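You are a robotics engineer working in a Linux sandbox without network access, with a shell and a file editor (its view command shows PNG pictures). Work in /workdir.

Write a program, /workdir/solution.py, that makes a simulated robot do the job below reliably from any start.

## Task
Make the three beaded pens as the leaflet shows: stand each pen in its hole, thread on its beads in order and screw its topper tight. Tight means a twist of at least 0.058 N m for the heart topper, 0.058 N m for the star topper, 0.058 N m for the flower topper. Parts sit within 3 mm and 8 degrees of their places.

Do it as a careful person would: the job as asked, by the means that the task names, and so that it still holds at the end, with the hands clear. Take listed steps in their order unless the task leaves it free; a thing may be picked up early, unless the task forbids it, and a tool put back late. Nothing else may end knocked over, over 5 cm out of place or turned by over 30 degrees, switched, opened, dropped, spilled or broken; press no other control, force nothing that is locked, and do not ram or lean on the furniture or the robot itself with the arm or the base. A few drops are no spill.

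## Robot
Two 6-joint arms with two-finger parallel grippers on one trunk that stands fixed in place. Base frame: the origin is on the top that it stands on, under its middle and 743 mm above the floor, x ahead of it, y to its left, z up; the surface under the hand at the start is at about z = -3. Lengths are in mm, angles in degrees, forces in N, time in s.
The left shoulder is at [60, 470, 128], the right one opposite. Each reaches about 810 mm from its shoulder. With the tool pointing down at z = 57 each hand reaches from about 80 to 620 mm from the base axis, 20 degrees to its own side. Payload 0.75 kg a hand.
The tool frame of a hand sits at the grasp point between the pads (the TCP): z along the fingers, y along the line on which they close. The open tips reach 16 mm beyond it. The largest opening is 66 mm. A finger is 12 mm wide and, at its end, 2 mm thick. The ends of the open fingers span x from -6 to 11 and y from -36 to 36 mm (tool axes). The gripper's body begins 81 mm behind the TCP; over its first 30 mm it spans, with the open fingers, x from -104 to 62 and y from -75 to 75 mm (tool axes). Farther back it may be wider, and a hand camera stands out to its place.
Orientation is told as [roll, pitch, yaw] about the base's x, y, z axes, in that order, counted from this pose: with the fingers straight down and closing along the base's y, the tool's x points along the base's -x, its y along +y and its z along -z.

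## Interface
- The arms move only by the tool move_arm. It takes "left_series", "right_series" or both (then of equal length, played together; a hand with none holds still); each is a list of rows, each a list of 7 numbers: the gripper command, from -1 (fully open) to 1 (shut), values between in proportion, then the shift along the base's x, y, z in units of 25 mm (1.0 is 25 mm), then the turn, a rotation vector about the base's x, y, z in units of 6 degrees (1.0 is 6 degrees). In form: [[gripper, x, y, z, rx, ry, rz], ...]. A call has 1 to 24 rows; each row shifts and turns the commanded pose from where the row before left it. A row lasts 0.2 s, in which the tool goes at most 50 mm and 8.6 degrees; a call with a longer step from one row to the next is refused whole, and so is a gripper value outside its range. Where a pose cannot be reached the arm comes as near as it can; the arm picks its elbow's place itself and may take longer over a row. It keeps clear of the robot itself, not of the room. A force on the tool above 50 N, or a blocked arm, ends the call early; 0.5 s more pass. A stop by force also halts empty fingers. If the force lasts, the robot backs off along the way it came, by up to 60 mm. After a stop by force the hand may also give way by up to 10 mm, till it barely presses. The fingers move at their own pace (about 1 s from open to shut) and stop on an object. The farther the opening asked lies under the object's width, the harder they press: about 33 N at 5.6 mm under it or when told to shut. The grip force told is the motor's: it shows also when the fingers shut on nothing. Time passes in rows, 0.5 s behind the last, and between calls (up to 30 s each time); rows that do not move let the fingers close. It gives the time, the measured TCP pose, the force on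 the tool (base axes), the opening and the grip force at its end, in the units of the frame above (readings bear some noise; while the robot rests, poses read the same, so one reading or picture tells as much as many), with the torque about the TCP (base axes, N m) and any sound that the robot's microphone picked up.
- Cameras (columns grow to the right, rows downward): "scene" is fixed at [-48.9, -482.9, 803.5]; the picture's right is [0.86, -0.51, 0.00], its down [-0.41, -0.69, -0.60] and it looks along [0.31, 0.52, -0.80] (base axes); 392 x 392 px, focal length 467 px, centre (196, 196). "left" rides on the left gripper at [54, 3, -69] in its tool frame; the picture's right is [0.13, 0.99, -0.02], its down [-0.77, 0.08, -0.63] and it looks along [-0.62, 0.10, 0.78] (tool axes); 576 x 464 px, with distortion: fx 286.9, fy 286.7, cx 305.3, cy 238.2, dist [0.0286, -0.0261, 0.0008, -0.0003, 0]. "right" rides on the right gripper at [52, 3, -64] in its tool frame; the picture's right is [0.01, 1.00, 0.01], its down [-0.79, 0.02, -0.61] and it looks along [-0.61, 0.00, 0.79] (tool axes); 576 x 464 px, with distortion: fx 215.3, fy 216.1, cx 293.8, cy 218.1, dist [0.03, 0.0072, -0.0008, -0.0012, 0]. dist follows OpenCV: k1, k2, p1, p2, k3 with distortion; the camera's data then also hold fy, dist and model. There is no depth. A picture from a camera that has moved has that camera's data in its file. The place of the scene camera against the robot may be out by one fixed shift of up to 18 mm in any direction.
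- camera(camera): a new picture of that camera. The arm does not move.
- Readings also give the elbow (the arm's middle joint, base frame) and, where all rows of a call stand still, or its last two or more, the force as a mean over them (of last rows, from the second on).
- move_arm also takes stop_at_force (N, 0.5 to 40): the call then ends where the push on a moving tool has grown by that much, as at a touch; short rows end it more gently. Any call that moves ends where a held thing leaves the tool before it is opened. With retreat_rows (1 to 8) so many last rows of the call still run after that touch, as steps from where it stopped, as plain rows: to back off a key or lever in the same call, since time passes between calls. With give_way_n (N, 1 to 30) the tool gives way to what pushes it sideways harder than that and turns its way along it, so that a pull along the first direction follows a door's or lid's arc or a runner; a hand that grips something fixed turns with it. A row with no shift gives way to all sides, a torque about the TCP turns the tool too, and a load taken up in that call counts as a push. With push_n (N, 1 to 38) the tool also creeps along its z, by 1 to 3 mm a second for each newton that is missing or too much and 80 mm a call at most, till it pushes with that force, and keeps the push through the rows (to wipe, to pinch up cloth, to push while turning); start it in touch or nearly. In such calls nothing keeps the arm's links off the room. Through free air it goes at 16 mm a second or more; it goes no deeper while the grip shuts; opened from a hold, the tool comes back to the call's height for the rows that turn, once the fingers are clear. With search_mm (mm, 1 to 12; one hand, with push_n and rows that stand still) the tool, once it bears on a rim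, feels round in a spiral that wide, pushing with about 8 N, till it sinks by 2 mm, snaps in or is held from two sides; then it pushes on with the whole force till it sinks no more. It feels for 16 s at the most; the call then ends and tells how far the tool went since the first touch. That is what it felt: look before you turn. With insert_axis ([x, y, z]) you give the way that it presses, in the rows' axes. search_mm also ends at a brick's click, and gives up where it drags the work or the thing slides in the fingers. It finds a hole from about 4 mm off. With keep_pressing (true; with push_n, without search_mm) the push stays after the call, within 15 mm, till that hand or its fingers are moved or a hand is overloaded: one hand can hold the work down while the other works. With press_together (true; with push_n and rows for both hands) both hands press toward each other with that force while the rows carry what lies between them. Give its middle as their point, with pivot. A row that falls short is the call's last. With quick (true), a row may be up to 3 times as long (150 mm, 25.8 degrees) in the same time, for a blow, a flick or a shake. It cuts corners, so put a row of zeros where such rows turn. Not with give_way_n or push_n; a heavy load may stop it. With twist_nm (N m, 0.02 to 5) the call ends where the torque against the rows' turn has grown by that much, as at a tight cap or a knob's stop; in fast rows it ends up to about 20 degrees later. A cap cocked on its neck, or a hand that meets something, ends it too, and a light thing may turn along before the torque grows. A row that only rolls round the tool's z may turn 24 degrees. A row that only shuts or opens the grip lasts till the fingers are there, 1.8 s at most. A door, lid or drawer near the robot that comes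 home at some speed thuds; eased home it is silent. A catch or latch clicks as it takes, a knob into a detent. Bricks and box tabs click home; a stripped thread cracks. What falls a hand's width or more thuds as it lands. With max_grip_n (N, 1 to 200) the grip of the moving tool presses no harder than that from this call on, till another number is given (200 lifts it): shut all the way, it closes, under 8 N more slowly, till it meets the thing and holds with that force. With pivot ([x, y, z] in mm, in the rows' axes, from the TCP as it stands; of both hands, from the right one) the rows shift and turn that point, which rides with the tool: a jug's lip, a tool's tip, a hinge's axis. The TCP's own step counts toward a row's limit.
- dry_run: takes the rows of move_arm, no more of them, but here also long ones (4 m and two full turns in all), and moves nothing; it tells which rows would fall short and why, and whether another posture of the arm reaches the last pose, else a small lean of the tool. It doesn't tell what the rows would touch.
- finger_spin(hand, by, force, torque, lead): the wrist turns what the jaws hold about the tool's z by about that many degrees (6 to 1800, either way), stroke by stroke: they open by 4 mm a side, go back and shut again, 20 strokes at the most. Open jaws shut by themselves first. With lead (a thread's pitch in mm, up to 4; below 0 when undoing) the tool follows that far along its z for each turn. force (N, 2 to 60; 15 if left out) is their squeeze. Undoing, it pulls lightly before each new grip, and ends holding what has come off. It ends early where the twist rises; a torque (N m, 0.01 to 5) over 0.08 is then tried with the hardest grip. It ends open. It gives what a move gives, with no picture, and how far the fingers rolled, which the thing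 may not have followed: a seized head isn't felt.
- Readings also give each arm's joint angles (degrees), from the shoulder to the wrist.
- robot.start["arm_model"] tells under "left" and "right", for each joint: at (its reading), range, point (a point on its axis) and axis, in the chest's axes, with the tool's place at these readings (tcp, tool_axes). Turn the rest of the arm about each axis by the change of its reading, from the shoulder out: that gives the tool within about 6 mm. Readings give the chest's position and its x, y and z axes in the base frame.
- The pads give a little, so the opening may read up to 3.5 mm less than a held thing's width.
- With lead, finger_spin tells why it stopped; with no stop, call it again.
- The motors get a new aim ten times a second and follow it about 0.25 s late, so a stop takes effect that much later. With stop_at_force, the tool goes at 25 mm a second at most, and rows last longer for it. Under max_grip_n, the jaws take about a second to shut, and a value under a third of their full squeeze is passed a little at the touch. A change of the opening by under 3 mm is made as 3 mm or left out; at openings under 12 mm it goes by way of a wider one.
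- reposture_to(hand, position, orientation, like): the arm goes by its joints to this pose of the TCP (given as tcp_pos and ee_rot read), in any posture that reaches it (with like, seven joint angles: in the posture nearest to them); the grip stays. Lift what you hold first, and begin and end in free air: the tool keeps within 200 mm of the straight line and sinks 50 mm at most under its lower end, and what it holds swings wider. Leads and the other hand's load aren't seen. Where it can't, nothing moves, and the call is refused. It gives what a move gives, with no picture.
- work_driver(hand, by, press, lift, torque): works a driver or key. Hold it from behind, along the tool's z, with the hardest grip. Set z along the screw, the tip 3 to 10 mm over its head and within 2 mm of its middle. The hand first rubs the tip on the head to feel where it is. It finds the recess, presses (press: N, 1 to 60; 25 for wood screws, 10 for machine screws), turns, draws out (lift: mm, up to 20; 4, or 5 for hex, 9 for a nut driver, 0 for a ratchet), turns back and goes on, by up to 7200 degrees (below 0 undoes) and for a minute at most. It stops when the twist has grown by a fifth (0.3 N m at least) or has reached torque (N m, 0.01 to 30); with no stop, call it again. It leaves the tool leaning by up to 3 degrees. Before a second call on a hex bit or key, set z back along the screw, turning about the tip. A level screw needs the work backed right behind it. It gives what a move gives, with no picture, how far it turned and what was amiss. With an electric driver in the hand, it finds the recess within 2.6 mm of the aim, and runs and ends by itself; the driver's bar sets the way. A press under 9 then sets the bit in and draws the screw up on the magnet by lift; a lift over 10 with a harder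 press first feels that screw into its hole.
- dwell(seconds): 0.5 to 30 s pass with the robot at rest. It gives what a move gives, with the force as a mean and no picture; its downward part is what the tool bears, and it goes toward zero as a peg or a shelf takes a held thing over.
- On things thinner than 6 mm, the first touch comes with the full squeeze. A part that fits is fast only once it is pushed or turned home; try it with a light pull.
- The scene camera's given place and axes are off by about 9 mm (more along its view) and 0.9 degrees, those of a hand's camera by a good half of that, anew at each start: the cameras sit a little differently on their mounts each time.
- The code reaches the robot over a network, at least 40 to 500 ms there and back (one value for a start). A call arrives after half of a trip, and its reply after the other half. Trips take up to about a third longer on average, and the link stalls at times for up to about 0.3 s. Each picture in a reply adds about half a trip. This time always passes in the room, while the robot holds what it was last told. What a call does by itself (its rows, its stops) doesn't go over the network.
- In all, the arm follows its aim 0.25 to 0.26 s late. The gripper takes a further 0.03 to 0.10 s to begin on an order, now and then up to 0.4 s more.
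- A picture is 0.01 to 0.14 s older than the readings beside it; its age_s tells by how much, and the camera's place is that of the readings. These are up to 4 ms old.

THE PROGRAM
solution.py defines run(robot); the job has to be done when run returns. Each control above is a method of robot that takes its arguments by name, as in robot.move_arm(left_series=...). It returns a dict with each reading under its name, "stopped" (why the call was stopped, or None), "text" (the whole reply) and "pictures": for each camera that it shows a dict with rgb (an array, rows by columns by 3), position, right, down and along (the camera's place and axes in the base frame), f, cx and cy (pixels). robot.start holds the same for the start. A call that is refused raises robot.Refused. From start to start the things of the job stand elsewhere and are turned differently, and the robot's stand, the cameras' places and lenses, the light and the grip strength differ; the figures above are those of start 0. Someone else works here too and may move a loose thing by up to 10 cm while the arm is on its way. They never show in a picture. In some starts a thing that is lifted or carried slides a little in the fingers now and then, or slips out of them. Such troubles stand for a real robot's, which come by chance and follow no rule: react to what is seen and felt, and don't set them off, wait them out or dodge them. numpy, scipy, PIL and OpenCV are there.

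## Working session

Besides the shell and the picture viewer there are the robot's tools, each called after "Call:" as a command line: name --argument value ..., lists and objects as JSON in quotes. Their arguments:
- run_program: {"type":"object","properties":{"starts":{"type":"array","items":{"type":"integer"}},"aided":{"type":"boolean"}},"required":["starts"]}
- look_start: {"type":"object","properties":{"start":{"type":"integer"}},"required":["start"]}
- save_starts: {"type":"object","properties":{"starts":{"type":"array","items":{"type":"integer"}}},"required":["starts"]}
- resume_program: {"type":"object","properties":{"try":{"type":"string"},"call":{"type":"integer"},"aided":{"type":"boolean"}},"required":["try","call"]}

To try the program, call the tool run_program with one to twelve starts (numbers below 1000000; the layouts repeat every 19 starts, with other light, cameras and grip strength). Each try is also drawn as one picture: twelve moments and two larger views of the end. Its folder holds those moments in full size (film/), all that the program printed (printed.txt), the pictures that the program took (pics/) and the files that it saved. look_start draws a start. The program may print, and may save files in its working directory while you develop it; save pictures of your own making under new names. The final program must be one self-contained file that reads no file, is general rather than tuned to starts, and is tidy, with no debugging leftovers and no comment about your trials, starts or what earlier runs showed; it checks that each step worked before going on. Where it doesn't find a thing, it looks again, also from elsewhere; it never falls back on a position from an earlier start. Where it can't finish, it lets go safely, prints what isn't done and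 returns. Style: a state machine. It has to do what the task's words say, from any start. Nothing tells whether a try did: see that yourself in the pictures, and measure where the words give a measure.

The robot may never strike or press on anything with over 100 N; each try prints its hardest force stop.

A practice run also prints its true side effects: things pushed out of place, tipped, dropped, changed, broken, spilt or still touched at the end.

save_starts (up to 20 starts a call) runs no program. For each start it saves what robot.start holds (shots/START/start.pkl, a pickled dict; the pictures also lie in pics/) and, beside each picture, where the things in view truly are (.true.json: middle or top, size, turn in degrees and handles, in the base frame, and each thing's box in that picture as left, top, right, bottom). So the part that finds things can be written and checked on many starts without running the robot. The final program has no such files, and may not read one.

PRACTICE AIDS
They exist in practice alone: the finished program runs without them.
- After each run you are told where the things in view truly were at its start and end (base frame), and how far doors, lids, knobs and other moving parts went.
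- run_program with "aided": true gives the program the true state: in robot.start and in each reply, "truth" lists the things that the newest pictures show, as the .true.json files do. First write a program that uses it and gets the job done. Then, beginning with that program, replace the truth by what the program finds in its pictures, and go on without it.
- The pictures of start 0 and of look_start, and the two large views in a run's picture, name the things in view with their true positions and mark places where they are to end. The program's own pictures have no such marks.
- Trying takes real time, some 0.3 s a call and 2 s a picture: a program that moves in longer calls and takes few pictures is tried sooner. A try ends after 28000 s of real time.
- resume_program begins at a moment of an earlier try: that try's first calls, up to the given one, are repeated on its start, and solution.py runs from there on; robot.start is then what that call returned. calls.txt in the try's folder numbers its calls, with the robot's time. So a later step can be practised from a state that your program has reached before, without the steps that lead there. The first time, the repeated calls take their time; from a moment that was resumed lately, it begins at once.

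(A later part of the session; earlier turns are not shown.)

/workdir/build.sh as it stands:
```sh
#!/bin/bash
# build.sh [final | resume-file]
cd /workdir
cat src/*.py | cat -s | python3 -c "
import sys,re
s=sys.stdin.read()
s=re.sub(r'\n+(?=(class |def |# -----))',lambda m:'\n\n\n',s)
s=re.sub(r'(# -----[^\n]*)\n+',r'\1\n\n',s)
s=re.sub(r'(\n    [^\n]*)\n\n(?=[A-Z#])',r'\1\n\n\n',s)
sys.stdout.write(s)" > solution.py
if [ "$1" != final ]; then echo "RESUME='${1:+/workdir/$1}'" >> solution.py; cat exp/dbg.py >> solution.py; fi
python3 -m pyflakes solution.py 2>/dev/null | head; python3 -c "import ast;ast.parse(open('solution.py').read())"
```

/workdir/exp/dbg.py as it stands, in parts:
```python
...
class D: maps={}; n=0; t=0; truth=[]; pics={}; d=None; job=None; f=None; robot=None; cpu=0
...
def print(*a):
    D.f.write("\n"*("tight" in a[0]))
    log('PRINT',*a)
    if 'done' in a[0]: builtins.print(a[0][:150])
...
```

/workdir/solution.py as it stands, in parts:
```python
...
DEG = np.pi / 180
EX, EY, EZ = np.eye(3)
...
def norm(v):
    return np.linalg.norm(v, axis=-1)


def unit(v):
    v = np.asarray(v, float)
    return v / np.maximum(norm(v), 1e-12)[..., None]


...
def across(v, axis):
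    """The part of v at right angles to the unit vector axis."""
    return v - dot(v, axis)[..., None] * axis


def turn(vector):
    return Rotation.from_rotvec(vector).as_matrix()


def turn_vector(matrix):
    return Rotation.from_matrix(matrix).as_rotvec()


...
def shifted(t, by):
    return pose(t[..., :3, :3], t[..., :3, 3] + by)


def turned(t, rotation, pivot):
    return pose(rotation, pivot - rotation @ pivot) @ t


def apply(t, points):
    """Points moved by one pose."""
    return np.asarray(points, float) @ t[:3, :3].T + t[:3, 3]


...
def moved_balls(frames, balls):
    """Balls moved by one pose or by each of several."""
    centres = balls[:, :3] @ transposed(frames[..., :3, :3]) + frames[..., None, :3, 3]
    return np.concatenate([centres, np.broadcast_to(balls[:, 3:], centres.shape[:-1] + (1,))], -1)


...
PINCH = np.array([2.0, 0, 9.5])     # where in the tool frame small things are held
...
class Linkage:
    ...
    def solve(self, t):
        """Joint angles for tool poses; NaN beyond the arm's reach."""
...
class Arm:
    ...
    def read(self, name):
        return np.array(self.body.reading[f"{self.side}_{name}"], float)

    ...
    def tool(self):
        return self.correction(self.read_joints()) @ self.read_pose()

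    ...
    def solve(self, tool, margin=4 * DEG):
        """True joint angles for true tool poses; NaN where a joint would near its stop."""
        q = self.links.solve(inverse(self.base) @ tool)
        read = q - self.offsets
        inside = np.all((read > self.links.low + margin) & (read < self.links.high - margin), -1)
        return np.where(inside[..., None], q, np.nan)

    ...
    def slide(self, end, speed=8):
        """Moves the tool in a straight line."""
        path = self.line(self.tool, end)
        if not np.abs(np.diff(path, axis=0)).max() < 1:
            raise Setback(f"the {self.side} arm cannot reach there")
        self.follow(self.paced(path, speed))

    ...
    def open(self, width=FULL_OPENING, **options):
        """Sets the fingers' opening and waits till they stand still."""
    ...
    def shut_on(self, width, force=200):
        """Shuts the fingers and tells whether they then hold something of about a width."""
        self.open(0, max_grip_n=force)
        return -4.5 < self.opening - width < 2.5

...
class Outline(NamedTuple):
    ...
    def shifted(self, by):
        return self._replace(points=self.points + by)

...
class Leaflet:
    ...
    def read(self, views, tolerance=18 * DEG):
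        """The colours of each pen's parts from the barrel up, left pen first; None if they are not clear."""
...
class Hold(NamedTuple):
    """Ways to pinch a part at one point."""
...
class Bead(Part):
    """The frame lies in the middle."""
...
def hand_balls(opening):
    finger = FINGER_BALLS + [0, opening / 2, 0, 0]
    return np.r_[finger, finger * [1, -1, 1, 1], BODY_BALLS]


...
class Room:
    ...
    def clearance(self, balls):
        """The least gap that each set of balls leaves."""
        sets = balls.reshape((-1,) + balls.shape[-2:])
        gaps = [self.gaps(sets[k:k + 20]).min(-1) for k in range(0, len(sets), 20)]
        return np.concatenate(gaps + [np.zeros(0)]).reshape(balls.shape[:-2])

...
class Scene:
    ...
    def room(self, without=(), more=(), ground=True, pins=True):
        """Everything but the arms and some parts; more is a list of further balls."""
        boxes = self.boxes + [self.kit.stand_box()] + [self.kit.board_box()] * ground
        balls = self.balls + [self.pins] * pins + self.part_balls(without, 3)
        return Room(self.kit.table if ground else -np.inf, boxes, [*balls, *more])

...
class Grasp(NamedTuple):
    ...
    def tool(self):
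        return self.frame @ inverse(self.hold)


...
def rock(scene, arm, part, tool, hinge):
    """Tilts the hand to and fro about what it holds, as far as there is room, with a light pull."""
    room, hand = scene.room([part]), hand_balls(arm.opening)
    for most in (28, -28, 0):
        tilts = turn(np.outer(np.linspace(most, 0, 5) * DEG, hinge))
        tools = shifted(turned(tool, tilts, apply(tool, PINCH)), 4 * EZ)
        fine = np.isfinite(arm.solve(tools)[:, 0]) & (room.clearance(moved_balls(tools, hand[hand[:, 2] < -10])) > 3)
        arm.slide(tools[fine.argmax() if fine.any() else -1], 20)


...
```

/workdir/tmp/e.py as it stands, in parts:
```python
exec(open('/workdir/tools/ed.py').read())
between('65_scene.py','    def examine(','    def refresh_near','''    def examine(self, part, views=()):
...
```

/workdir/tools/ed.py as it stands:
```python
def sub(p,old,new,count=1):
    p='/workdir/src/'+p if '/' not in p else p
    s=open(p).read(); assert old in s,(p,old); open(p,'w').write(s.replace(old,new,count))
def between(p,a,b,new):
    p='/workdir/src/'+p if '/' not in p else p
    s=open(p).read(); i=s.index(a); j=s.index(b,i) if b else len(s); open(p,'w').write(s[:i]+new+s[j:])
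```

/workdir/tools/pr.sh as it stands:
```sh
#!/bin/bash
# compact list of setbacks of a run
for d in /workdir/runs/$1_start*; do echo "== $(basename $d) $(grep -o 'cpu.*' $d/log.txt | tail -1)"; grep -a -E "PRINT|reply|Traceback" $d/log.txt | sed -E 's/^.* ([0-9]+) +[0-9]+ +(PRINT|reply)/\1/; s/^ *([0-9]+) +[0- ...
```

View /workdir/tmp/m.png

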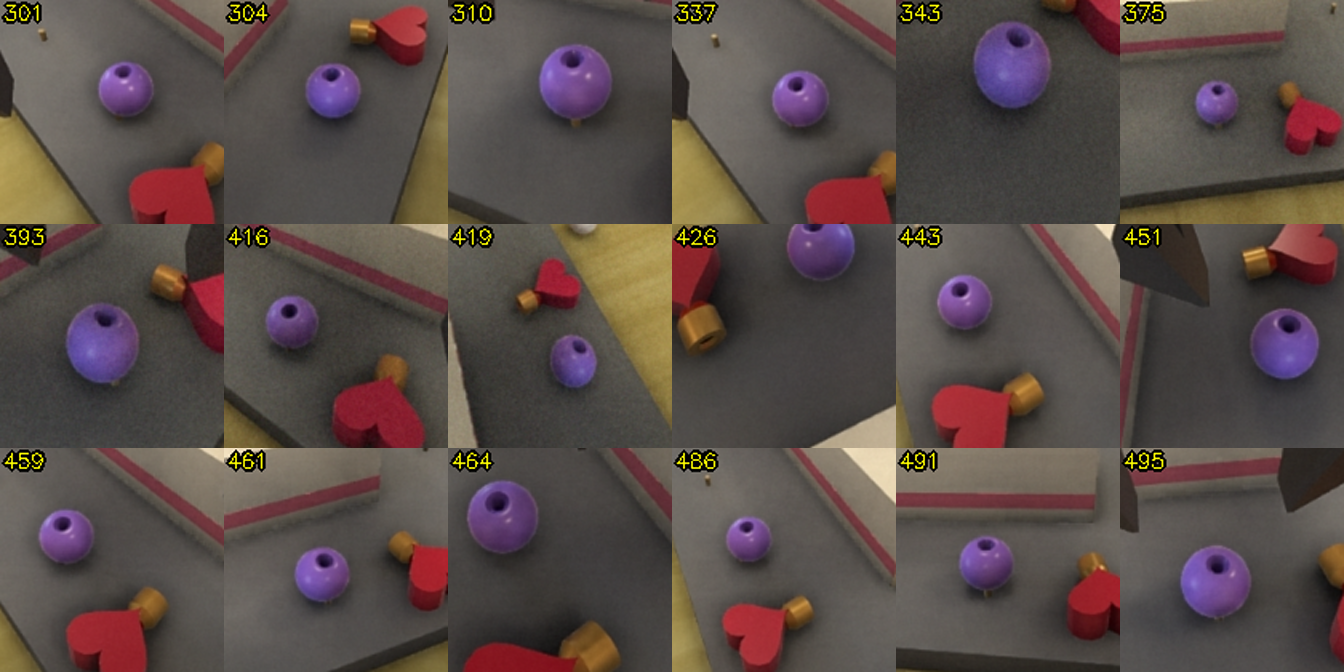

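```bash
cd /workdir; grep -a -l "does not come free" runs/*/log.txt; for f in runs/*/log.txt; do awk -v f=$f '/ lift /{ if($4>15) print f,$0}' $f; done | cut -c1-100 | head -60; ./build.sh
```

```text
runs/026_start9/log.txt
runs/031_start41/log.txt
runs/027_start9/log.txt  299    564 lift tool [ 1.1 -0.2  3.2] rot [-1.   0.2  0.3] F [  5.8   9.9 -
runs/027_start9/log.txt  308    579 lift tool [ 0.2 -0.1 12. ] rot [-0.2  0.1 -0. ] F [ 0.5 -0.4 -9.
runs/029_start9/log.txt  329    598   lift 20.8 by 1.9
runs/032_start47/log.txt  312    619   lift 22.2 by 2.7
```

```bash
cd /workdir && tools/L 029_start9 318 345 | cut -c1-140; echo; tools/L 032_start47 300 330| cut -c1-140; grep -a -B3 -A3 "come free" runs/026_start9/log.txt | cut -c1-200 | head -30; grep -a " lift " runs/027_start9/log.txt | cut -c1-200
```

```text
 319 refound purple bead 0.91 [238.9 -34.4 12.4] tilt 0 | err [-1. -0. 0.7] tilt 4
 319 TAKE purple bead
 319 grasp right cost 0.5 z [ 0.3 0.2 -0.9] y [-0.4 0.9 -0. ] open 35 [238.8 -34.4 12.4] tilt 0 | err [-1. -0. 0.7] tilt 4
 323 above [238.8 -34.4 12.4] tilt 0 | err [-1. -0. 0.7] tilt 4
 325 lift 9.6 by 12.5
 326 settled [ 0.1 -0.2 -0.6]
 329 STAND [ 0. -1. 2. 1.]
 329 lift 20.8 by 1.9
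 331 STAND [ 0. 0. -2. 0.]
 333 lift 9.2 by 11.6
 334 held 18.6 exp 19.4
 334 SET_DOWN purple bead
 338 LOCATE purple bead
 343 refound purple bead 0.88 [ 109.2 -159.4 -1.3] tilt 0 | err [-0.7 -0. 1. ] tilt 0
 343 TAKE purple bead
 343 grasp left cost 0.3 z [-0. -0.5 -0.9] y [ 1. -0.1 -0. ] open 35 [ 109.2 -159.4 -1.3] tilt 0 | err [-0.6 -0. 1. ] tilt 0

 301 refound purple bead 0.94 [238.5 -34. 12.5] tilt 0 | err [-0.5 -0.2 0.3] tilt 4
 301 TAKE purple bead
 301 grasp right cost 0.5 z [ 0.3 0.1 -0.9] y [-0.4 0.9 0. ] open 35 [238.5 -34. 12.5] tilt 0 | err [-0.5 -0.2 0.3] tilt 4
 306 above [238.9 -34.1 12.5] tilt 0 | err [-0.1 -0.3 0.3] tilt 4
 308 lift 10.0 by 12.0
 309 settled [ 0.6 -0.2 0.3]
 312 STAND [ 0. -2. 2. 1.]
 312 lift 22.2 by 2.7
 313 STAND [-1. 0. -2. 0.]
 316 lift 10.6 by 12.6
 317 held 18.2 exp 19.4
 317 SET_DOWN purple bead
 321 LOCATE purple bead
 326 refound purple bead 0.80 [ 110.5 -168.3 -1.9] tilt 0 | err [-0.5 0.5 -0.1] tilt 0
 326 TAKE purple bead
 326 grasp left cost 0.5 z [-0. -0.5 -0.9] y [ 1. -0.1 0. ] open 35 [ 110.6 -168.3 -1.8] tilt 0 | err [-0.5 0.5 -0.1] tilt 0
 284    537   grasp right cost 0.5 z [ 0.3  0.2 -0.9] y [-0.4  0.9  0. ] open 35 [239.3 -34.2  12.7] tilt 0 | err [-0.4 -0.5  0.4] tilt 4
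 288    547   above [239.3 -34.3  12.7] tilt 0 | err [-0.3 -0.7  0.4] tilt 4
 289    550   settled [ 0.3 -0.2  0.6]
 293    555 PRINT take: the purple bead does not come free
 293    555 RECOVER purple bead cpu 42 mem 262
 295    559 LOCATE purple bead cpu 42 mem 262
 300    567     refound purple bead 0.88 [238.8 -35.2  13.2] tilt 0 | err [-0.9  0.4  0.9] tilt 4
--
 300    567   grasp left cost 1.3 z [ 0.5 -0.1 -0.9] y [ 0.1  1.  -0. ] open 35 [238.8 -35.2  13.2] tilt 0 | err [-0.9  0.5  0.9] tilt 4
 306    585   above [238.  -35.   13.2] tilt 0 | err [-1.7  0.6  0.9] tilt 4
 307    588   settled [0.7 0.6 0.4]
 311    594 PRINT take: the purple bead does not come free
 311    594 RECOVER purple bead cpu 43 mem 262
 313    597 LOCATE purple bead cpu 43 mem 262
 319    608     refound purple bead 0.92 [235.6 -33.   13.1] tilt 0 | err [-1.   0.7  0.8] tilt 4
--
 319    608   grasp right cost 0.3 z [ 0.1  0.3 -0.9] y [-0.9  0.3 -0. ] open 35 [235.6 -32.9  13.1] tilt 0 | err [-1.1  0.7  0.8] tilt 4
 324    624   above [235.8 -33.   13.1] tilt 0 | err [-0.9  0.6  0.8] tilt 4
 331    637   settled [-0.5  0.5  0.5]
 335    642 PRINT take: the purple bead does not come free
 335    642 RECOVER purple bead cpu 45 mem 262
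 337    646 LOCATE purple bead cpu 45 mem 262
 342    655     refound purple bead 0.89 [235.2 -34.5  13.5] tilt 0 | err [-0.5  0.2  1.2] tilt 4
--
 342    655   grasp left cost 1.0 z [ 0.3 -0.3 -0.9] y [0.7 0.7 0. ] open 35 [235.3 -34.5  13.5] tilt 0 | err [-0.4  0.1  1.2] tilt 4
 348    672   above [234.8 -34.1  13.5] tilt 0 | err [-0.9  0.5  1.2] tilt 4
 351    679   settled [ 0.3 -0.1 -0.2]
 355    684 PRINT take: the purple bead does not come free
 355    684 RECOVER purple bead cpu 47 mem 262
 357    688 LOCATE purple bead cpu 47 mem 262
 299    564 lift tool [ 1.1 -0.2  3.2] rot [-1.   0.2  0.3] F [  5.8   9.9 -21.5] w 19.0 [241.0, -33.0, 17.0] 1 [317.0, 29.0, 27.0]
 308    579 lift tool [ 0.2 -0.1 12. ] rot [-0.2  0.1 -0. ] F [ 0.5 -0.4 -9.9] w 18.2 [240.0, -33.0, 26.0] 19 [317.0, 29.0, 25.0]
```

Call:
run_program --starts '[100,104]' --aided true

```text
start 100: the program ran to its end; ended at 2292 s after 1054 calls; force stops 0; side effects: none; picture: runs/035_start100/film.png
truly, at the start (base frame, mm): pink pen middle [303.0, 277.0, 18.0], turned -85.0 degrees; white bead middle [374.0, -265.0, 1.0], turned 176.0 degrees; red bead middle [470.0, -162.0, 13.0], turned 64.0 degrees; pink bead middle [164.0, -3.0, 1.0], turned 1.0 degrees; purple pen middle [308.0, 223.0, 18.0], turned -85.0 degrees; blue bead middle [214.0, -42.0, 1.0], turned 77.0 degrees; white bead middle [408.0, -55.0, 13.0], turned 1.0 degrees; purple bead middle [293.0, -208.0, 13.0], turned -2.0 degrees; teal pen middle [298.0, 332.0, 18.0], turned -85.0 degrees; yellow bead middle [424.0, 15.0, 13.0], turned -148.0 degrees; teal bead middle [235.0, -166.0, 1.0], turned -170.0 degrees; white bead middle [299.0, -114.0, 13.0], turned 141.0 degrees; heart topper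 middle [284.0, 70.0, 10.0], turned 26.0 degrees; star topper middle [233.0, 155.0, 10.0], turned -161.0 degrees; flower topper middle [145.0, -32.0, -2.0], turned 31.0 degrees; pen stand middle [350.0, 69.0, 25.0], turned -85.0 degrees
truly, at the end (base frame, mm): pink pen middle [343.0, 142.0, 83.0], turned 113.0 degrees; white bead middle [355.0, 4.0, 140.0], turned 165.0 degrees; red bead middle [342.0, 142.0, 122.0], turned 34.0 degrees; pink bead middle [342.0, 142.0, 141.0], turned 53.0 degrees; purple pen middle [352.0, 72.0, 83.0], turned -21.0 degrees; blue bead middle [353.0, 71.0, 104.0], turned -25.0 degrees; white bead middle [343.0, 142.0, 104.0], turned -10.0 degrees; purple bead middle [353.0, 71.0, 140.0], turned 61.0 degrees; teal pen middle [356.0, 4.0, 83.0], turned -155.0 degrees; yellow bead middle [356.0, 4.0, 104.0], turned 175.0 degrees; teal bead middle [356.0, 4.0, 122.0], turned 165.0 degrees; white bead middle [353.0, 71.0, 122.0], turned 28.0 degrees; heart topper middle [342.0, 142.0, 167.0], turned 95.0 degrees; star topper middle [353.0, 71.0, 168.0], turned 96.0 degrees; flower topper middle [354.0, 5.0, 168.0], turned -84.0 degrees; blue towel middle [472.0, -409.0, 16.0], its own corners [[384.0, -365.0, -6.0], [463.0, -503.0, -6.0], [415.0, -501.0, 29.0], [568.0, -273.0, -6.0]], 25% lying open
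all three pens are done

start 104: the program ran to its end; ended at 2530 s after 1103 calls; force stops 0; side effects: none; picture: runs/035_start104/film.png
truly, at the start (base frame, mm): pink pen middle [284.0, 238.0, 18.0], turned -89.0 degrees; red bead middle [429.0, -258.0, 13.0], turned -42.0 degrees; pink bead middle [326.0, -279.0, 1.0], turned -129.0 degrees; teal pen middle [283.0, 292.0, 18.0], turned -89.0 degrees; blue bead middle [287.0, -191.0, 13.0], turned 129.0 degrees; white bead middle [427.0, -109.0, 13.0], turned 137.0 degrees; purple pen middle [286.0, 184.0, 18.0], turned -89.0 degrees; yellow bead middle [422.0, 116.0, 13.0], turned -14.0 degrees; purple bead middle [242.0, -32.0, 14.0], turned -96.0 degrees; heart topper middle [234.0, -77.0, 10.0], turned -77.0 degrees; flower topper middle [106.0, 9.0, -2.0], turned -13.0 degrees; pen stand middle [317.0, 29.0, 25.0], turned -89.0 degrees; pen kit board middle [317.0, 29.0, 4.0], turned -89.0 degrees; leaflet middle [589.0, 57.0, 117.0], turned -91.0 degrees; blue towel middle [409.0, -456.0, 17.0], its own corners [[325.0, -406.0, -5.0], [394.0, -549.0, -5.0], [346.0, -544.0, 30.0], [513.0, -326.0, -5.0]], 25% lying open
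truly, at the end (base frame, mm): pink pen middle [309.0, 95.0, 82.0], turned 57.0 degrees; white bead middle [310.0, 95.0, 103.0], turned -159.0 degrees; red bead middle [310.0, 95.0, 121.0], turned -157.0 degrees; pink bead middle [311.0, 96.0, 139.0], turned 159.0 degrees; teal pen middle [314.0, 25.0, 82.0], turned -80.0 degrees; blue bead middle [314.0, 25.0, 103.0], turned -85.0 degrees; white bead middle [315.0, 26.0, 121.0], turned -31.0 degrees; teal bead middle [315.0, 26.0, 139.0], turned -126.0 degrees; purple pen middle [316.0, -43.0, 82.0], turned 61.0 degrees; yellow bead middle [315.0, -42.0, 103.0], turned 136.0 degrees; purple bead middle [315.0, -42.0, 121.0], turned -133.0 degrees; white bead middle [315.0, -41.0, 139.0], turned -107.0 degrees; heart topper middle [311.0, 95.0, 166.0], turned 93.0 degrees; star topper middle [316.0, 25.0, 167.0], turned -86.0 degrees; flower topper middle [314.0, -40.0, 167.0], turned -87.0 degrees; blue towel middle [409.0, -456.0, 17.0], its own corners [[325.0, -406.0, -5.0], [394.0, -549.0, -5.0], [346.0, -544.0, 30.0], [513.0, -326.0, -5.0]], 25% lying open
all three pens are done
```

```bash
cd /workdir && tools/pr.sh 035; grep -a -n "TAKE purple bead" runs/035_start104/log.txt; tools/L 035_start104 296 350 | cut -c1-140; grep -a "TAKE pink bead" runs/035_start100/log.txt
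```

```text
== 035_start100 cpu 101 mem 329
711 flower topper is tight at 0.11 N m
859 star topper is tight at 0.13 N m
1030 heart topper is tight at 0.11 N m
1054 all three pens are done
== 035_start104 cpu 94 mem 319
332 locate: purple bead has to be looked for anew
712 flower topper is tight at 0.11 N m
932 star topper is tight at 0.12 N m
1079 heart topper is tight at 0.10 N m
1103 all three pens are done
146: 300    683 TAKE purple bead cpu 45 mem 270
165: 341    800 TAKE purple bead cpu 52 mem 270
 300 refound purple bead 0.98 [238.9 -33.5 12.6] tilt 0 | err [-0.7 -0.5 0.4] tilt 4
 300 TAKE purple bead
 300 grasp right cost 0.5 z [ 0.3 0.1 -0.9] y [-0.3 0.9 0. ] open 35 [238.9 -33.5 12.6] tilt 0 | err [-0.7 -0.5 0.4] tilt 4
 304 above [238.9 -33.4 12.6] tilt 0 | err [-0.7 -0.4 0.4] tilt 4
 306 lift 10.1 by 12.9
 307 settled [-0.1 0.4 1.3]
 310 lift 20.0 by 3.4
 314 lift 20.3 by 3.8
 316 STAND [ 0. -2. 0. 1.]
 318 STAND [-2. -1. 1. 0.]
 318 lift 19.2 by 3.2
 322 lift 6.1 by 13.1
 323 held 15.1 exp 19.4
 323 SET_DOWN purple bead
 327 LOCATE purple bead
 332 refound purple bead 0.00 [ 110. -165. -1.1] tilt 0 | err [-26.6 15. 0.7] tilt 133
 332 PRINT locate: the purple bead has to be looked for anew
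 332 RECOVER purple bead
 332 SEEK purple bead
 341 refound purple bead 0.90 [ 136.4 -180.3 -1.1] tilt 45 | err [-0.2 -0.3 0.8] tilt 133
 341 TAKE purple bead
 341 grasp right cost 0.1 z [ 0.1 -0.2 -1. ] y [-1. -0.2 0. ] open 35 [ 136.4 -180.3 -1.1] tilt 45 | err [-0.2 -0.3 0.7] tilt 133
 345 above [ 136.4 -180.2 -1.1] tilt 45 | err [-0.1 -0.3 0.7] tilt 133
 347 lift 9.9 by 13.3
 348 settled [-0.8 0.4 0.8]
 528   1105 TAKE pink bead cpu 62 mem 279
```

```bash
cd /workdir && cat > exp/wedge.py <<'E'

def bead_truth(name='purple bead'):
    t=[t for t in D.truth if t['name']==name]
    return t and '%s tilt %s'%(np.array(t[0]['centre'])-D.stand['centre'],t[0]['tilt'])
def note(arm,tool,what):
    builtins.print(what,bead_truth(),'stand',D.stand['centre'],'tool',arm.tool[:3,3]+arm.tool[:3,:3]@PINCH-apply(tool,PINCH),'F',arm.read('force'),'M',np.round(arm.read('moment'),2).tolist(),'w',arm.opening)
class Over(Exception): pass
def run(robot,_run=run):
    try: _run(robot)
    except Over: pass
E
cat > exp/w1.py <<'E'
def work_free(scene, arm, part, tool, idle_pull):
    pin=scene.pins[norm(scene.pins[:,:3]-part.middle).argmin(),:3]; builtins.print('pin',pin-part.middle,'y',tool[:3,1],'z',tool[:3,2])
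    builtins.print([t for t in D.truth if t['name']=='purple bead'])
    note(arm,tool,'start')
    side = unit(across(tool[:3, 1], EZ))
    try:
        for h in (4,8,11,14,4):
            arm.slide(shifted(tool,h*EZ),4); note(arm,tool,'lift %d'%h)
        for nm,hinge in (('x',np.cross(side, EZ)),('y',side)):
            for a in (14,28,0,-14,-28,0):
                arm.slide(shifted(turned(tool,turn(a*DEG*hinge),apply(tool,PINCH)),4*EZ),20); note(arm,tool,'%s %d'%(nm,a))
    except Setback as e: builtins.print(e)
    raise Over
E
./build.sh runs/035_start104/dump/0300_S_TAKE.pkl; cat exp/wedge.py exp/w1.py >> solution.py
```

```text
(no output)
```

Call:
resume_program --try "035_start104" --call 300 --aided true

```text
start 104: the program ran to its end; ended at 752 s after 26 calls; force stops 0; side effects: bead purple is still touched; picture: runs/036_start104/film.png
truly, at the start (base frame, mm): pink pen middle [284.0, 238.0, 18.0], turned -89.0 degrees; red bead middle [429.0, -258.0, 13.0], turned -42.0 degrees; pink bead middle [326.0, -279.0, 1.0], turned -129.0 degrees; teal pen middle [283.0, 292.0, 18.0], turned -89.0 degrees; blue bead middle [287.0, -191.0, 13.0], turned 129.0 degrees; white bead middle [427.0, -109.0, 13.0], turned 137.0 degrees; purple pen middle [286.0, 184.0, 18.0], turned -89.0 degrees; yellow bead middle [422.0, 116.0, 13.0], turned -14.0 degrees; purple bead middle [242.0, -32.0, 14.0], turned -96.0 degrees; heart topper middle [234.0, -77.0, 10.0], turned -77.0 degrees; flower topper middle [106.0, 9.0, -2.0], turned -13.0 degrees; pen stand middle [317.0, 29.0, 25.0], turned -89.0 degrees; pen kit board middle [317.0, 29.0, 4.0], turned -89.0 degrees; leaflet middle [589.0, 57.0, 117.0], turned -91.0 degrees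; blue towel middle [409.0, -456.0, 17.0], its own corners [[325.0, -406.0, -5.0], [394.0, -549.0, -5.0], [346.0, -544.0, 30.0], [513.0, -326.0, -5.0]], 25% lying open
truly, at the end (base frame, mm): pink pen middle [316.0, 99.0, 82.0], turned 100.0 degrees; white bead middle [316.0, 100.0, 103.0], turned -114.0 degrees; red bead middle [429.0, -258.0, 13.0], turned -42.0 degrees; teal pen middle [319.0, 29.0, 82.0], turned 106.0 degrees; blue bead middle [320.0, 29.0, 103.0], turned 104.0 degrees; white bead middle [427.0, -109.0, 13.0], turned 137.0 degrees; purple pen middle [320.0, -40.0, 82.0], turned -101.0 degrees; yellow bead middle [321.0, -40.0, 103.0], turned -26.0 degrees; purple bead middle [242.0, -35.0, 16.0], turned -116.0 degrees; white bead middle [164.0, -107.0, 1.0], turned 83.0 degrees; heart topper middle [234.0, -78.0, 10.0], turned -77.0 degrees; star topper middle [140.0, 94.0, -2.0], turned 19.0 degrees; flower topper middle [106.0, 9.0, -2.0], turned -13.0 degrees; pen stand middle [317.0, 28.0, 25.0], turned -88.0 degrees; pen kit board middle [317.0, 28.0, 4.0], turned -88.0 degrees; teal t-shirt middle [383.0, 541.0, 27.0], its own corners (two of the hem, then the upper outer ends) [[302.0, 543.0, -7.0], [377.0, 564.0, -7.0], [402.0, 443.0, -7.0], [320.0, 612.0, -6.0]], the middle of its top edge [476.0, 491.0, -7.0], 17% lying open
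pin [-5.4 -1.9 -2.8] y [-0.3  0.9  0. ] z [ 0.3  0.1 -0.9]
[{'name': 'purple bead', 'centre': [241.0, -32.0, 15.0], 'size': [19.0, 19.0, 18.0], 'yaw': -96.0, 'tilt': 4, 'foot_top_z': [5.0, 25.0]}]
start [-76. -61. -10.] tilt 4 stand [317.0, 29.0, 25.0] tool [ 0.2  0.6 -0.3] F [0.6 0.1 4.7] M [-0.17, -0.06, 0.15] w 19.2
lift 4 [-77. -62. -10.] tilt 2 stand [317.0, 29.0, 25.0] tool [-0.2 -0.9  0.9] F [  0.4  -3.  -13.3] M [0.32, -0.1, 0.1] w 19.2
lift 8 [-77. -62.  -9.] tilt 5 stand [317.0, 28.0, 25.0] tool [-0.8 -1.3  1.5] F [  1.2  -3.4 -16.5] M [0.29, -0.15, 0.09] w 19.2
lift 11 [-77. -62.  -9.] tilt 6 stand [317.0, 28.0, 25.0] tool [-0.9 -1.6  1.9] F [  2.5   4.6 -15.4] M [0.41, 0.05, 0.01] w 19.2
lift 14 [-78. -63.  -8.] tilt 10 stand [317.0, 28.0, 25.0] tool [-1.6 -2.1  3.1] F [  3.6  10.7 -16. ] M [0.15, 0.09, -0.04] w 19.2
lift 4 [-78. -63.  -8.] tilt 10 stand [317.0, 28.0, 25.0] tool [-1.7 -2.2  2.9] F [ 2.3 12.7 -0.7] M [-0.48, 0.21, -0.2] w 19.2
x 14 [-76. -63.  -9.] tilt 5 stand [317.0, 28.0, 25.0] tool [ 0.  -3.1  1.7] F [ 2.9 10.9 -2.8] M [-0.48, 0.03, 0.11] w 18.9
x 28 [-75. -64. -10.] tilt 7 stand [317.0, 28.0, 25.0] tool [ 0.8 -3.9  1.8] F [ 5.   6.6 -1.7] M [-0.47, 0.35, 0.12] w 18.1
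x 0 [-77. -63.  -9.] tilt 7 stand [317.0, 28.0, 25.0] tool [-0.1 -2.3  1.4] F [ -4.4 -19.7   0.9] M [0.24, 0.11, -0.02] w 18.1
x -14 [-78. -63.  -8.] tilt 14 stand [317.0, 28.0, 25.0] tool [-1.2 -2.   2.1] F [ -4.  -20.3  -0.3] M [0.27, 0.19, -0.04] w 18.1
x -28 [-79. -62.  -7.] tilt 20 stand [317.0, 28.0, 25.0] tool [-1.5 -1.7  2.3] F [ -2.6 -21.5  -0.7] M [0.31, 0.18, 0.1] w 18.1
x 0 [-77. -64.  -8.] tilt 11 stand [317.0, 28.0, 25.0] tool [ 0.1 -3.3  1.1] F [ 3.7 15.2 -3.2] M [-0.47, 0.14, -0.27] w 18.1
y 14 [-76. -64.  -9.] tilt 2 stand [317.0, 28.0, 25.0] tool [ 1.6 -2.8 -0.1] F [ -5.8 -19.5  -4. ] M [0.22, -0.24, -0.06] w 18.1
y 28 [-74. -63. -10.] tilt 13 stand [317.0, 28.0, 25.0] tool [ 2.4 -2.7 -1.1] F [ -8.6 -17.3  -4.6] M [0.19, -0.38, -0.13] w 18.1
y 0 [-76. -63.  -9.] tilt 4 stand [317.0, 28.0, 25.0] tool [ 0.9 -2.3  1. ] F [ 6.3 15.9 -4.3] M [-0.47, 0.2, -0.26] w 18.1
y -14 [-77. -63.  -8.] tilt 11 stand [317.0, 28.0, 25.0] tool [ 0.2 -2.2  2.1] F [ 2.4 10.  -5.9] M [-0.08, 0.19, -0.18] w 18.1
y -28 [-78. -63.  -7.] tilt 19 stand [317.0, 28.0, 25.0] tool [-1.3 -2.4  3. ] F [-0.7 -0.4  6.2] M [0.0, 0.42, -0.01] w 18.1
y 0 [-75. -63.  -9.] tilt 6 stand [317.0, 28.0, 25.0] tool [ 2.  -1.8  0.1] F [ -3.1 -16.8  -1.7] M [0.22, -0.13, 0.01] w 18.1
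```

```bash
cd /workdir && cat > exp/wedge.py <<'E'

def bead_truth(name='purple bead'):
    t=[t for t in D.truth if t['name']==name]
    return t and '%s tilt %s yaw %s'%((np.array(t[0]['centre'])-D.stand['centre']+[76,61,11]).astype(int),t[0]['tilt'],t[0]['yaw'])
def note(arm,tool,what):
    builtins.print(what,bead_truth(),'st',(np.array(D.stand['centre'])-[317,29,25]).astype(int),'T',apply(arm.tool,PINCH)-apply(tool,PINCH),np.round(turn_vector(arm.tool[:3,:3]@tool[:3,:3].T)/DEG).astype(int),'Fz',arm.read('force')[2],'w',arm.opening)
class Over(Exception): pass
def run(robot,_run=run):
    try: _run(robot)
    except Over: pass
def only(direction):
    Bead.holds=lambda self:[Hold(self.middle, unit([direction]), self.WIDTH * self.scale, np.zeros(1))]
def work_free(scene, arm, part, tool, idle_pull):
    builtins.print('y',tool[:3,1],'z',tool[:3,2])
    def go(name,rot=np.zeros(3),shift=np.zeros(3),speed=20):
        arm.slide(shifted(turned(tool,turn(np.array(rot)*DEG),apply(tool,PINCH)),shift),speed); note(arm,tool,name)
    try: script(go)
    except Setback as e: builtins.print(e)
    raise Over
R=unit([5.4,1.9,0]); T=np.cross(EZ,R)
E
cat > exp/w1.py <<'E'
only(R)
def script(go):
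    for a in (20,40,0,-20,-40,0,40,-40,0):
        go('T %d'%a,a*T,7*EZ)
    go('lift',shift=14*EZ)
E
./build.sh runs/035_start104/dump/0300_S_TAKE.pkl; cat exp/wedge.py exp/w1.py >> solution.py
```

```text
(no output)
```

Call:
resume_program --try "035_start104" --call 300 --aided true

```text
start 104: the program ran to its end; ended at 711 s after 11 calls; force stops 0; side effects: pen teal is still touched; picture: runs/037_start104/film.png
truly, at the start (base frame, mm): pink pen middle [284.0, 238.0, 18.0], turned -89.0 degrees; red bead middle [429.0, -258.0, 13.0], turned -42.0 degrees; pink bead middle [326.0, -279.0, 1.0], turned -129.0 degrees; teal pen middle [283.0, 292.0, 18.0], turned -89.0 degrees; blue bead middle [287.0, -191.0, 13.0], turned 129.0 degrees; white bead middle [427.0, -109.0, 13.0], turned 137.0 degrees; purple pen middle [286.0, 184.0, 18.0], turned -89.0 degrees; yellow bead middle [422.0, 116.0, 13.0], turned -14.0 degrees; purple bead middle [242.0, -32.0, 14.0], turned -96.0 degrees; heart topper middle [234.0, -77.0, 10.0], turned -77.0 degrees; flower topper middle [106.0, 9.0, -2.0], turned -13.0 degrees; pen stand middle [317.0, 29.0, 25.0], turned -89.0 degrees; pen kit board middle [317.0, 29.0, 4.0], turned -89.0 degrees; leaflet middle [589.0, 57.0, 117.0], turned -91.0 degrees; blue towel middle [409.0, -456.0, 17.0], its own corners [[325.0, -406.0, -5.0], [394.0, -549.0, -5.0], [346.0, -544.0, 30.0], [513.0, -326.0, -5.0]], 25% lying open
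truly, at the end (base frame, mm): pink pen middle [339.0, 118.0, 82.0], turned 105.0 degrees; white bead middle [340.0, 119.0, 103.0], turned -109.0 degrees; red bead middle [429.0, -258.0, 13.0], turned -42.0 degrees; pink bead middle [326.0, -279.0, 1.0], turned -129.0 degrees; teal pen middle [347.0, 50.0, 82.0], turned 107.0 degrees; blue bead middle [348.0, 51.0, 103.0], turned 141.0 degrees; white bead middle [427.0, -109.0, 13.0], turned 137.0 degrees; teal bead middle [190.0, -212.0, 1.0], turned -12.0 degrees; purple pen middle [354.0, -22.0, 82.0], turned -95.0 degrees; yellow bead middle [355.0, -23.0, 103.0], turned -17.0 degrees; purple bead middle [240.0, -33.0, 16.0], turned -96.0 degrees; white bead middle [164.0, -107.0, 1.0], turned 83.0 degrees; heart topper middle [234.0, -77.0, 10.0], turned -77.0 degrees; star topper middle [140.0, 94.0, -2.0], turned 19.0 degrees; flower topper middle [106.0, 9.0, -2.0], turned -13.0 degrees; pen kit board middle [317.0, 29.0, 4.0], turned -89.0 degrees
y [ 0.9  0.3 -0. ] z [ 0.  -0.1 -1. ]
T 20 [-2 -4  1] tilt 3 yaw -96.0 st [2 3 0] T [ 0.9 -0.   2.2] [-7 19  0] Fz -6.7 w 19.2
the robot stopped: stopped in row 8 (right hand): the held thing left the tool; the commanded pose is now the measured one
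```

```bash
cd /workdir && python3 - <<'E'
exec(open('tools/ed.py').read())
sub('/workdir/exp/wedge.py',"""        arm.slide(shifted(turned(tool,turn(np.array(rot)*DEG),apply(tool,PINCH)),shift),speed); note(arm,tool,name)
""","""        room, hand = scene.room([part]), hand_balls(arm.opening)
        for k in np.linspace(1,0,11):
            t=shifted(turned(tool,turn(np.array(rot)*DEG*k),apply(tool,PINCH)),shift)
            if np.isfinite(arm.solve(t)[0]) and room.clearance(moved_balls(t,hand[hand[:,2]<-10]))>3: break
        arm.slide(t,speed); note(arm,tool,name)
""")
E
cat > exp/w1.py <<'E'
def script(go):
    go('lift',shift=9*EZ)
    for a in (30,60,0,-30,-60,0,60,-60,0):
        go('Z %d'%a,a*EZ,9*EZ)
    go('lift',shift=14*EZ)
E
./build.sh runs/035_start104/dump/0300_S_TAKE.pkl; cat exp/wedge.py exp/w1.py >> solution.py
```

```text
(no output)
```

Call:
resume_program --try "035_start104" --call 300 --aided true

```text
start 104: the program ran to its end; ended at 755 s after 21 calls; force stops 0; side effects: bead purple is still touched; picture: runs/038_start104/film.png
truly, at the start (base frame, mm): pink pen middle [284.0, 238.0, 18.0], turned -89.0 degrees; red bead middle [429.0, -258.0, 13.0], turned -42.0 degrees; pink bead middle [326.0, -279.0, 1.0], turned -129.0 degrees; teal pen middle [283.0, 292.0, 18.0], turned -89.0 degrees; blue bead middle [287.0, -191.0, 13.0], turned 129.0 degrees; white bead middle [427.0, -109.0, 13.0], turned 137.0 degrees; purple pen middle [286.0, 184.0, 18.0], turned -89.0 degrees; yellow bead middle [422.0, 116.0, 13.0], turned -14.0 degrees; purple bead middle [242.0, -32.0, 14.0], turned -96.0 degrees; heart topper middle [234.0, -77.0, 10.0], turned -77.0 degrees; flower topper middle [106.0, 9.0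, -2.0], turned -13.0 degrees; pen stand middle [317.0, 29.0, 25.0], turned -89.0 degrees; pen kit board middle [317.0, 29.0, 4.0], turned -89.0 degrees; leaflet middle [589.0, 57.0, 117.0], turned -91.0 degrees; blue towel middle [409.0, -456.0, 17.0], its own corners [[325.0, -406.0, -5.0], [394.0, -549.0, -5.0], [346.0, -544.0, 30.0], [513.0, -326.0, -5.0]], 25% lying open
truly, at the end (base frame, mm): pink pen middle [317.0, 99.0, 83.0], turned 100.0 degrees; white bead middle [317.0, 100.0, 104.0], turned -114.0 degrees; red bead middle [430.0, -258.0, 13.0], turned -42.0 degrees; pink bead middle [326.0, -279.0, 1.0], turned -129.0 degrees; teal pen middle [320.0, 29.0, 83.0], turned 106.0 degrees; blue bead middle [321.0, 29.0, 104.0], turned 104.0 degrees; white bead middle [428.0, -109.0, 13.0], turned 137.0 degrees; teal bead middle [190.0, -212.0, 1.0], turned -12.0 degrees; purple pen middle [321.0, -40.0, 83.0], turned -101.0 degrees; yellow bead middle [322.0, -40.0, 104.0], turned -26.0 degrees; purple bead middle [240.0, -35.0, 18.0], turned -115.0 degrees; white bead middle [164.0, -107.0, 1.0], turned 83.0 degrees; heart topper middle [235.0, -78.0, 11.0], turned -77.0 degrees; star topper middle [140.0, 94.0, -2.0], turned 19.0 degrees; flower topper middle [106.0, 9.0, -2.0], turned -13.0 degrees; pen stand middle [318.0, 28.0, 26.0], turned -88.0 degrees
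y [-0.3  0.9  0. ] z [ 0.3  0.1 -0.9]
lift [-1 -1  1] tilt 3 yaw -95.0 st [ 0 -1  0] T [-1.1 -1.6  1.3] [-1  1  0] Fz -17.0 w 19.2
Z 30 [-2  0  2] tilt 4 yaw -83.0 st [ 0 -1  0] T [-1.7 -0.8  1.6] [-1  1 30] Fz -10.7 w 18.1
Z 60 [-3  1  2] tilt 10 yaw -57.0 st [ 0 -1  1] T [-2.8 -1.   3.6] [ 0  1 60] Fz -13.4 w 18.1
Z 0 [-1 -3  3] tilt 10 yaw -113.0 st [ 0 -1  0] T [-2.9 -4.   3.5] [-1  1  0] Fz -2.5 w 18.1
Z -30 [-2 -5  3] tilt 11 yaw -143.0 st [ 0 -1  0] T [-3.5 -4.8  3.7] [ -2   0 -30] Fz -1.1 w 18.1
Z -60 [-4 -6  3] tilt 12 yaw -174.0 st [ 0 -1  0] T [-5.  -5.3  3.8] [ -2   0 -60] Fz -1.2 w 17.8
Z 0 [-1 -3  3] tilt 10 yaw -115.0 st [ 0 -1  0] T [-2.8 -4.1  3.7] [-1  1 -1] Fz -2.9 w 17.8
Z 60 [-3  1  3] tilt 11 yaw -56.0 st [ 0 -1  0] T [-3.2 -1.8  4.1] [ 0  1 60] Fz -3.1 w 17.8
Z -60 [-3 -6  3] tilt 11 yaw -174.0 st [ 0 -1  0] T [-5.1 -4.9  3.9] [ -2   0 -60] Fz -2.5 w 17.8
Z 0 [-1 -2  3] tilt 9 yaw -115.0 st [ 0 -1  0] T [-3.  -3.8  3.9] [-1  1 -1] Fz -4.2 w 17.8
lift [-2 -2  3] tilt 9 yaw -115.0 st [ 1 -1  1] T [-2.4 -3.8  5.8] [-1  1  0] Fz -16.4 w 17.8
```

```bash
cd /workdir && sed -i 's/try: script(go)/try: script(go,arm)/' exp/wedge.py && cat > exp/w1.py <<'E'
def script(go,arm):
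    for k in range(3):
        for a in (20,50):
            go('T %d'%a,a*T,-1*EZ+a/8*R)
        arm.open(27); go('back',-25*T,1*EZ+2*R); arm.shut_on(19)
    go('lift',-25*T,14*EZ)
E
./build.sh runs/035_start104/dump/0300_S_TAKE.pkl; cat exp/wedge.py exp/w1.py >> solution.py
```

```text
(no output)
```

Call:
resume_program --try "035_start104" --call 300 --aided true

```text
start 104: the program ran to its end; ended at 748 s after 28 calls; force stops 0; side effects: bead purple is still touched; picture: runs/039_start104/film.png
truly, at the start (base frame, mm): pink pen middle [284.0, 238.0, 18.0], turned -89.0 degrees; red bead middle [429.0, -258.0, 13.0], turned -42.0 degrees; pink bead middle [326.0, -279.0, 1.0], turned -129.0 degrees; teal pen middle [283.0, 292.0, 18.0], turned -89.0 degrees; blue bead middle [287.0, -191.0, 13.0], turned 129.0 degrees; white bead middle [427.0, -109.0, 13.0], turned 137.0 degrees; purple pen middle [286.0, 184.0, 18.0], turned -89.0 degrees; yellow bead middle [422.0, 116.0, 13.0], turned -14.0 degrees; purple bead middle [242.0, -32.0, 14.0], turned -96.0 degrees; heart topper middle [234.0, -77.0, 10.0], turned -77.0 degrees; flower topper middle [106.0, 9.0, -2.0], turned -13.0 degrees; pen stand middle [317.0, 29.0, 25.0], turned -89.0 degrees; pen kit board middle [317.0, 29.0, 4.0], turned -89.0 degrees; leaflet middle [589.0, 57.0, 117.0], turned -91.0 degrees; blue towel middle [409.0, -456.0, 17.0], its own corners [[325.0, -406.0, -5.0], [394.0, -549.0, -5.0], [346.0, -544.0, 30.0], [513.0, -326.0, -5.0]], 25% lying open
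truly, at the end (base frame, mm): pink pen middle [316.0, 98.0, 82.0], turned 100.0 degrees; white bead middle [316.0, 98.0, 103.0], turned -114.0 degrees; red bead middle [430.0, -260.0, 13.0], turned -42.0 degrees; pink bead middle [326.0, -279.0, 1.0], turned -129.0 degrees; teal pen middle [319.0, 27.0, 82.0], turned 106.0 degrees; blue bead middle [320.0, 27.0, 103.0], turned 104.0 degrees; white bead middle [427.0, -110.0, 13.0], turned 137.0 degrees; purple pen middle [320.0, -42.0, 82.0], turned -101.0 degrees; yellow bead middle [321.0, -41.0, 103.0], turned -26.0 degrees; purple bead middle [241.0, -35.0, 15.0], turned -94.0 degrees; white bead middle [164.0, -107.0, 1.0], turned 83.0 degrees; heart topper middle [234.0, -79.0, 10.0], turned -77.0 degrees; star topper middle [140.0, 94.0, -2.0], turned 19.0 degrees; flower topper middle [106.0, 9.0, -2.0], turned -13.0 degrees; pen stand middle [317.0, 27.0, 25.0], turned -88.0 degrees; pen kit board middle [317.0, 27.0, 4.0], turned -88.0 degrees
y [-0.3  0.9  0. ] z [ 0.3  0.1 -0.9]
T 20 [0 0 1] tilt 5 yaw -96.0 st [0 0 0] T [ 0.9  0.6 -0.4] [-1  2  1] Fz 3.4 w 19.2
T 50 [0 0 0] tilt 6 yaw -96.0 st [0 0 0] T [ 3.3  1.4 -1.4] [-1  0  1] Fz 4.8 w 19.2
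back [0 0 1] tilt 6 yaw -96.0 st [0 0 0] T [1.8 1.  1.1] [  8 -23   0] Fz 3.6 w 27.3
T 20 [1 0 0] tilt 10 yaw -95.0 st [ 0 -1  0] T [4.  0.8 0.2] [-1  2  0] Fz 2.4 w 19.2
T 50 [1 0 0] tilt 10 yaw -95.0 st [ 0 -1  0] T [ 6.5  1.8 -0.9] [0 0 0] Fz 3.8 w 19.2
back [1 0 0] tilt 10 yaw -95.0 st [ 0 -1  0] T [ 2.3 -0.1  1. ] [  8 -23   0] Fz 5.6 w 27.0
T 20 [1 0 0] tilt 10 yaw -95.0 st [ 0 -1  0] T [4.4 0.5 0. ] [-1  2  0] Fz 4.4 w 19.2
T 50 [1 0 0] tilt 10 yaw -95.0 st [ 0 -1  0] T [ 6.7  1.4 -0.9] [0 0 0] Fz 6.0 w 19.2
back [ 1 -1  0] tilt 10 yaw -95.0 st [ 0 -1  0] T [ 1.4 -0.9  0.4] [  8 -24   0] Fz 5.5 w 27.0
lift [ 0 -1  0] tilt 5 yaw -94.0 st [ 0 -2  0] T [ 0.5 -2.5  1. ] [  7 -23   0] Fz -21.4 w 19.2
```

```bash
cd /workdir && cat > exp/w1.py <<'E'
def script(go,arm):
    for a in (-20,-40,-60):
        go('T %d'%a,a*T,(4-a/10)*EZ)
    for b in (25,-25,25,0):
        go('R %d'%b,turn_vector(turn(b*DEG*R)@turn(-45*DEG*T))/DEG,10*EZ)
    go('lift',-45*T,20*EZ)
E
./build.sh runs/035_start104/dump/0300_S_TAKE.pkl; cat exp/wedge.py exp/w1.py >> solution.py
```

```text
(no output)
```

Call:
resume_program --try "035_start104" --call 300 --aided true

```text
start 104: the program ran to its end; ended at 719 s after 14 calls; force stops 0; side effects: the hand isn't clear of bead purple; picture: runs/040_start104/film.png
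truly, at the start (base frame, mm): pink pen middle [284.0, 238.0, 18.0], turned -89.0 degrees; red bead middle [429.0, -258.0, 13.0], turned -42.0 degrees; pink bead middle [326.0, -279.0, 1.0], turned -129.0 degrees; teal pen middle [283.0, 292.0, 18.0], turned -89.0 degrees; blue bead middle [287.0, -191.0, 13.0], turned 129.0 degrees; white bead middle [427.0, -109.0, 13.0], turned 137.0 degrees; purple pen middle [286.0, 184.0, 18.0], turned -89.0 degrees; yellow bead middle [422.0, 116.0, 13.0], turned -14.0 degrees; purple bead middle [242.0, -32.0, 14.0], turned -96.0 degrees; heart topper middle [234.0, -77.0, 10.0], turned -77.0 degrees; flower topper middle [106.0, 9.0, -2.0], turned -13.0 degrees; pen stand middle [317.0, 29.0, 25.0], turned -89.0 degrees; pen kit board middle [317.0, 29.0, 4.0], turned -89.0 degrees; leaflet middle [589.0, 57.0, 117.0], turned -91.0 degrees; blue towel middle [409.0, -456.0, 17.0], its own corners [[325.0, -406.0, -5.0], [394.0, -549.0, -5.0], [346.0, -544.0, 30.0], [513.0, -326.0, -5.0]], 25% lying open
truly, at the end (base frame, mm): pink pen middle [316.0, 99.0, 82.0], turned 100.0 degrees; white bead middle [316.0, 100.0, 103.0], turned -114.0 degrees; red bead middle [430.0, -258.0, 13.0], turned -42.0 degrees; pink bead middle [326.0, -279.0, 1.0], turned -129.0 degrees; teal pen middle [319.0, 29.0, 82.0], turned 106.0 degrees; blue bead middle [320.0, 28.0, 103.0], turned 104.0 degrees; white bead middle [428.0, -109.0, 13.0], turned 137.0 degrees; purple pen middle [321.0, -41.0, 82.0], turned -101.0 degrees; yellow bead middle [321.0, -40.0, 103.0], turned -26.0 degrees; purple bead middle [239.0, -35.0, 17.0], turned -102.0 degrees; white bead middle [164.0, -107.0, 1.0], turned 83.0 degrees; heart topper middle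 [235.0, -78.0, 10.0], turned -76.0 degrees; star topper middle [140.0, 94.0, -2.0], turned 19.0 degrees; flower topper middle [106.0, 9.0, -2.0], turned -13.0 degrees; pen stand middle [317.0, 28.0, 25.0], turned -88.0 degrees; pen kit board middle [317.0, 28.0, 4.0], turned -88.0 degrees
y [-0.3  0.9  0. ] z [ 0.3  0.1 -0.9]
T -20 [-1 -2  2] tilt 7 yaw -95.0 st [0 0 0] T [-1.  -1.5  2.4] [  6 -18   0] Fz 2.5 w 19.2
T -40 [-2 -2  3] tilt 15 yaw -94.0 st [ 0 -1  0] T [-2.6 -2.4  3.3] [ 13 -37   0] Fz 3.3 w 19.2
T -60 [-2 -2  3] tilt 17 yaw -95.0 st [ 0 -1  0] T [-2.7 -2.6  3.5] [ 13 -39   0] Fz 3.8 w 19.2
R 25 [-2 -1  3] tilt 17 yaw -104.0 st [ 0 -1  0] T [ 1.3 -3.5  8.8] [ 33 -31  -9] Fz -10.0 w 18.9
the robot stopped: stopped in row 8 (right hand): the held thing left the tool; the commanded pose is now the measured one
```

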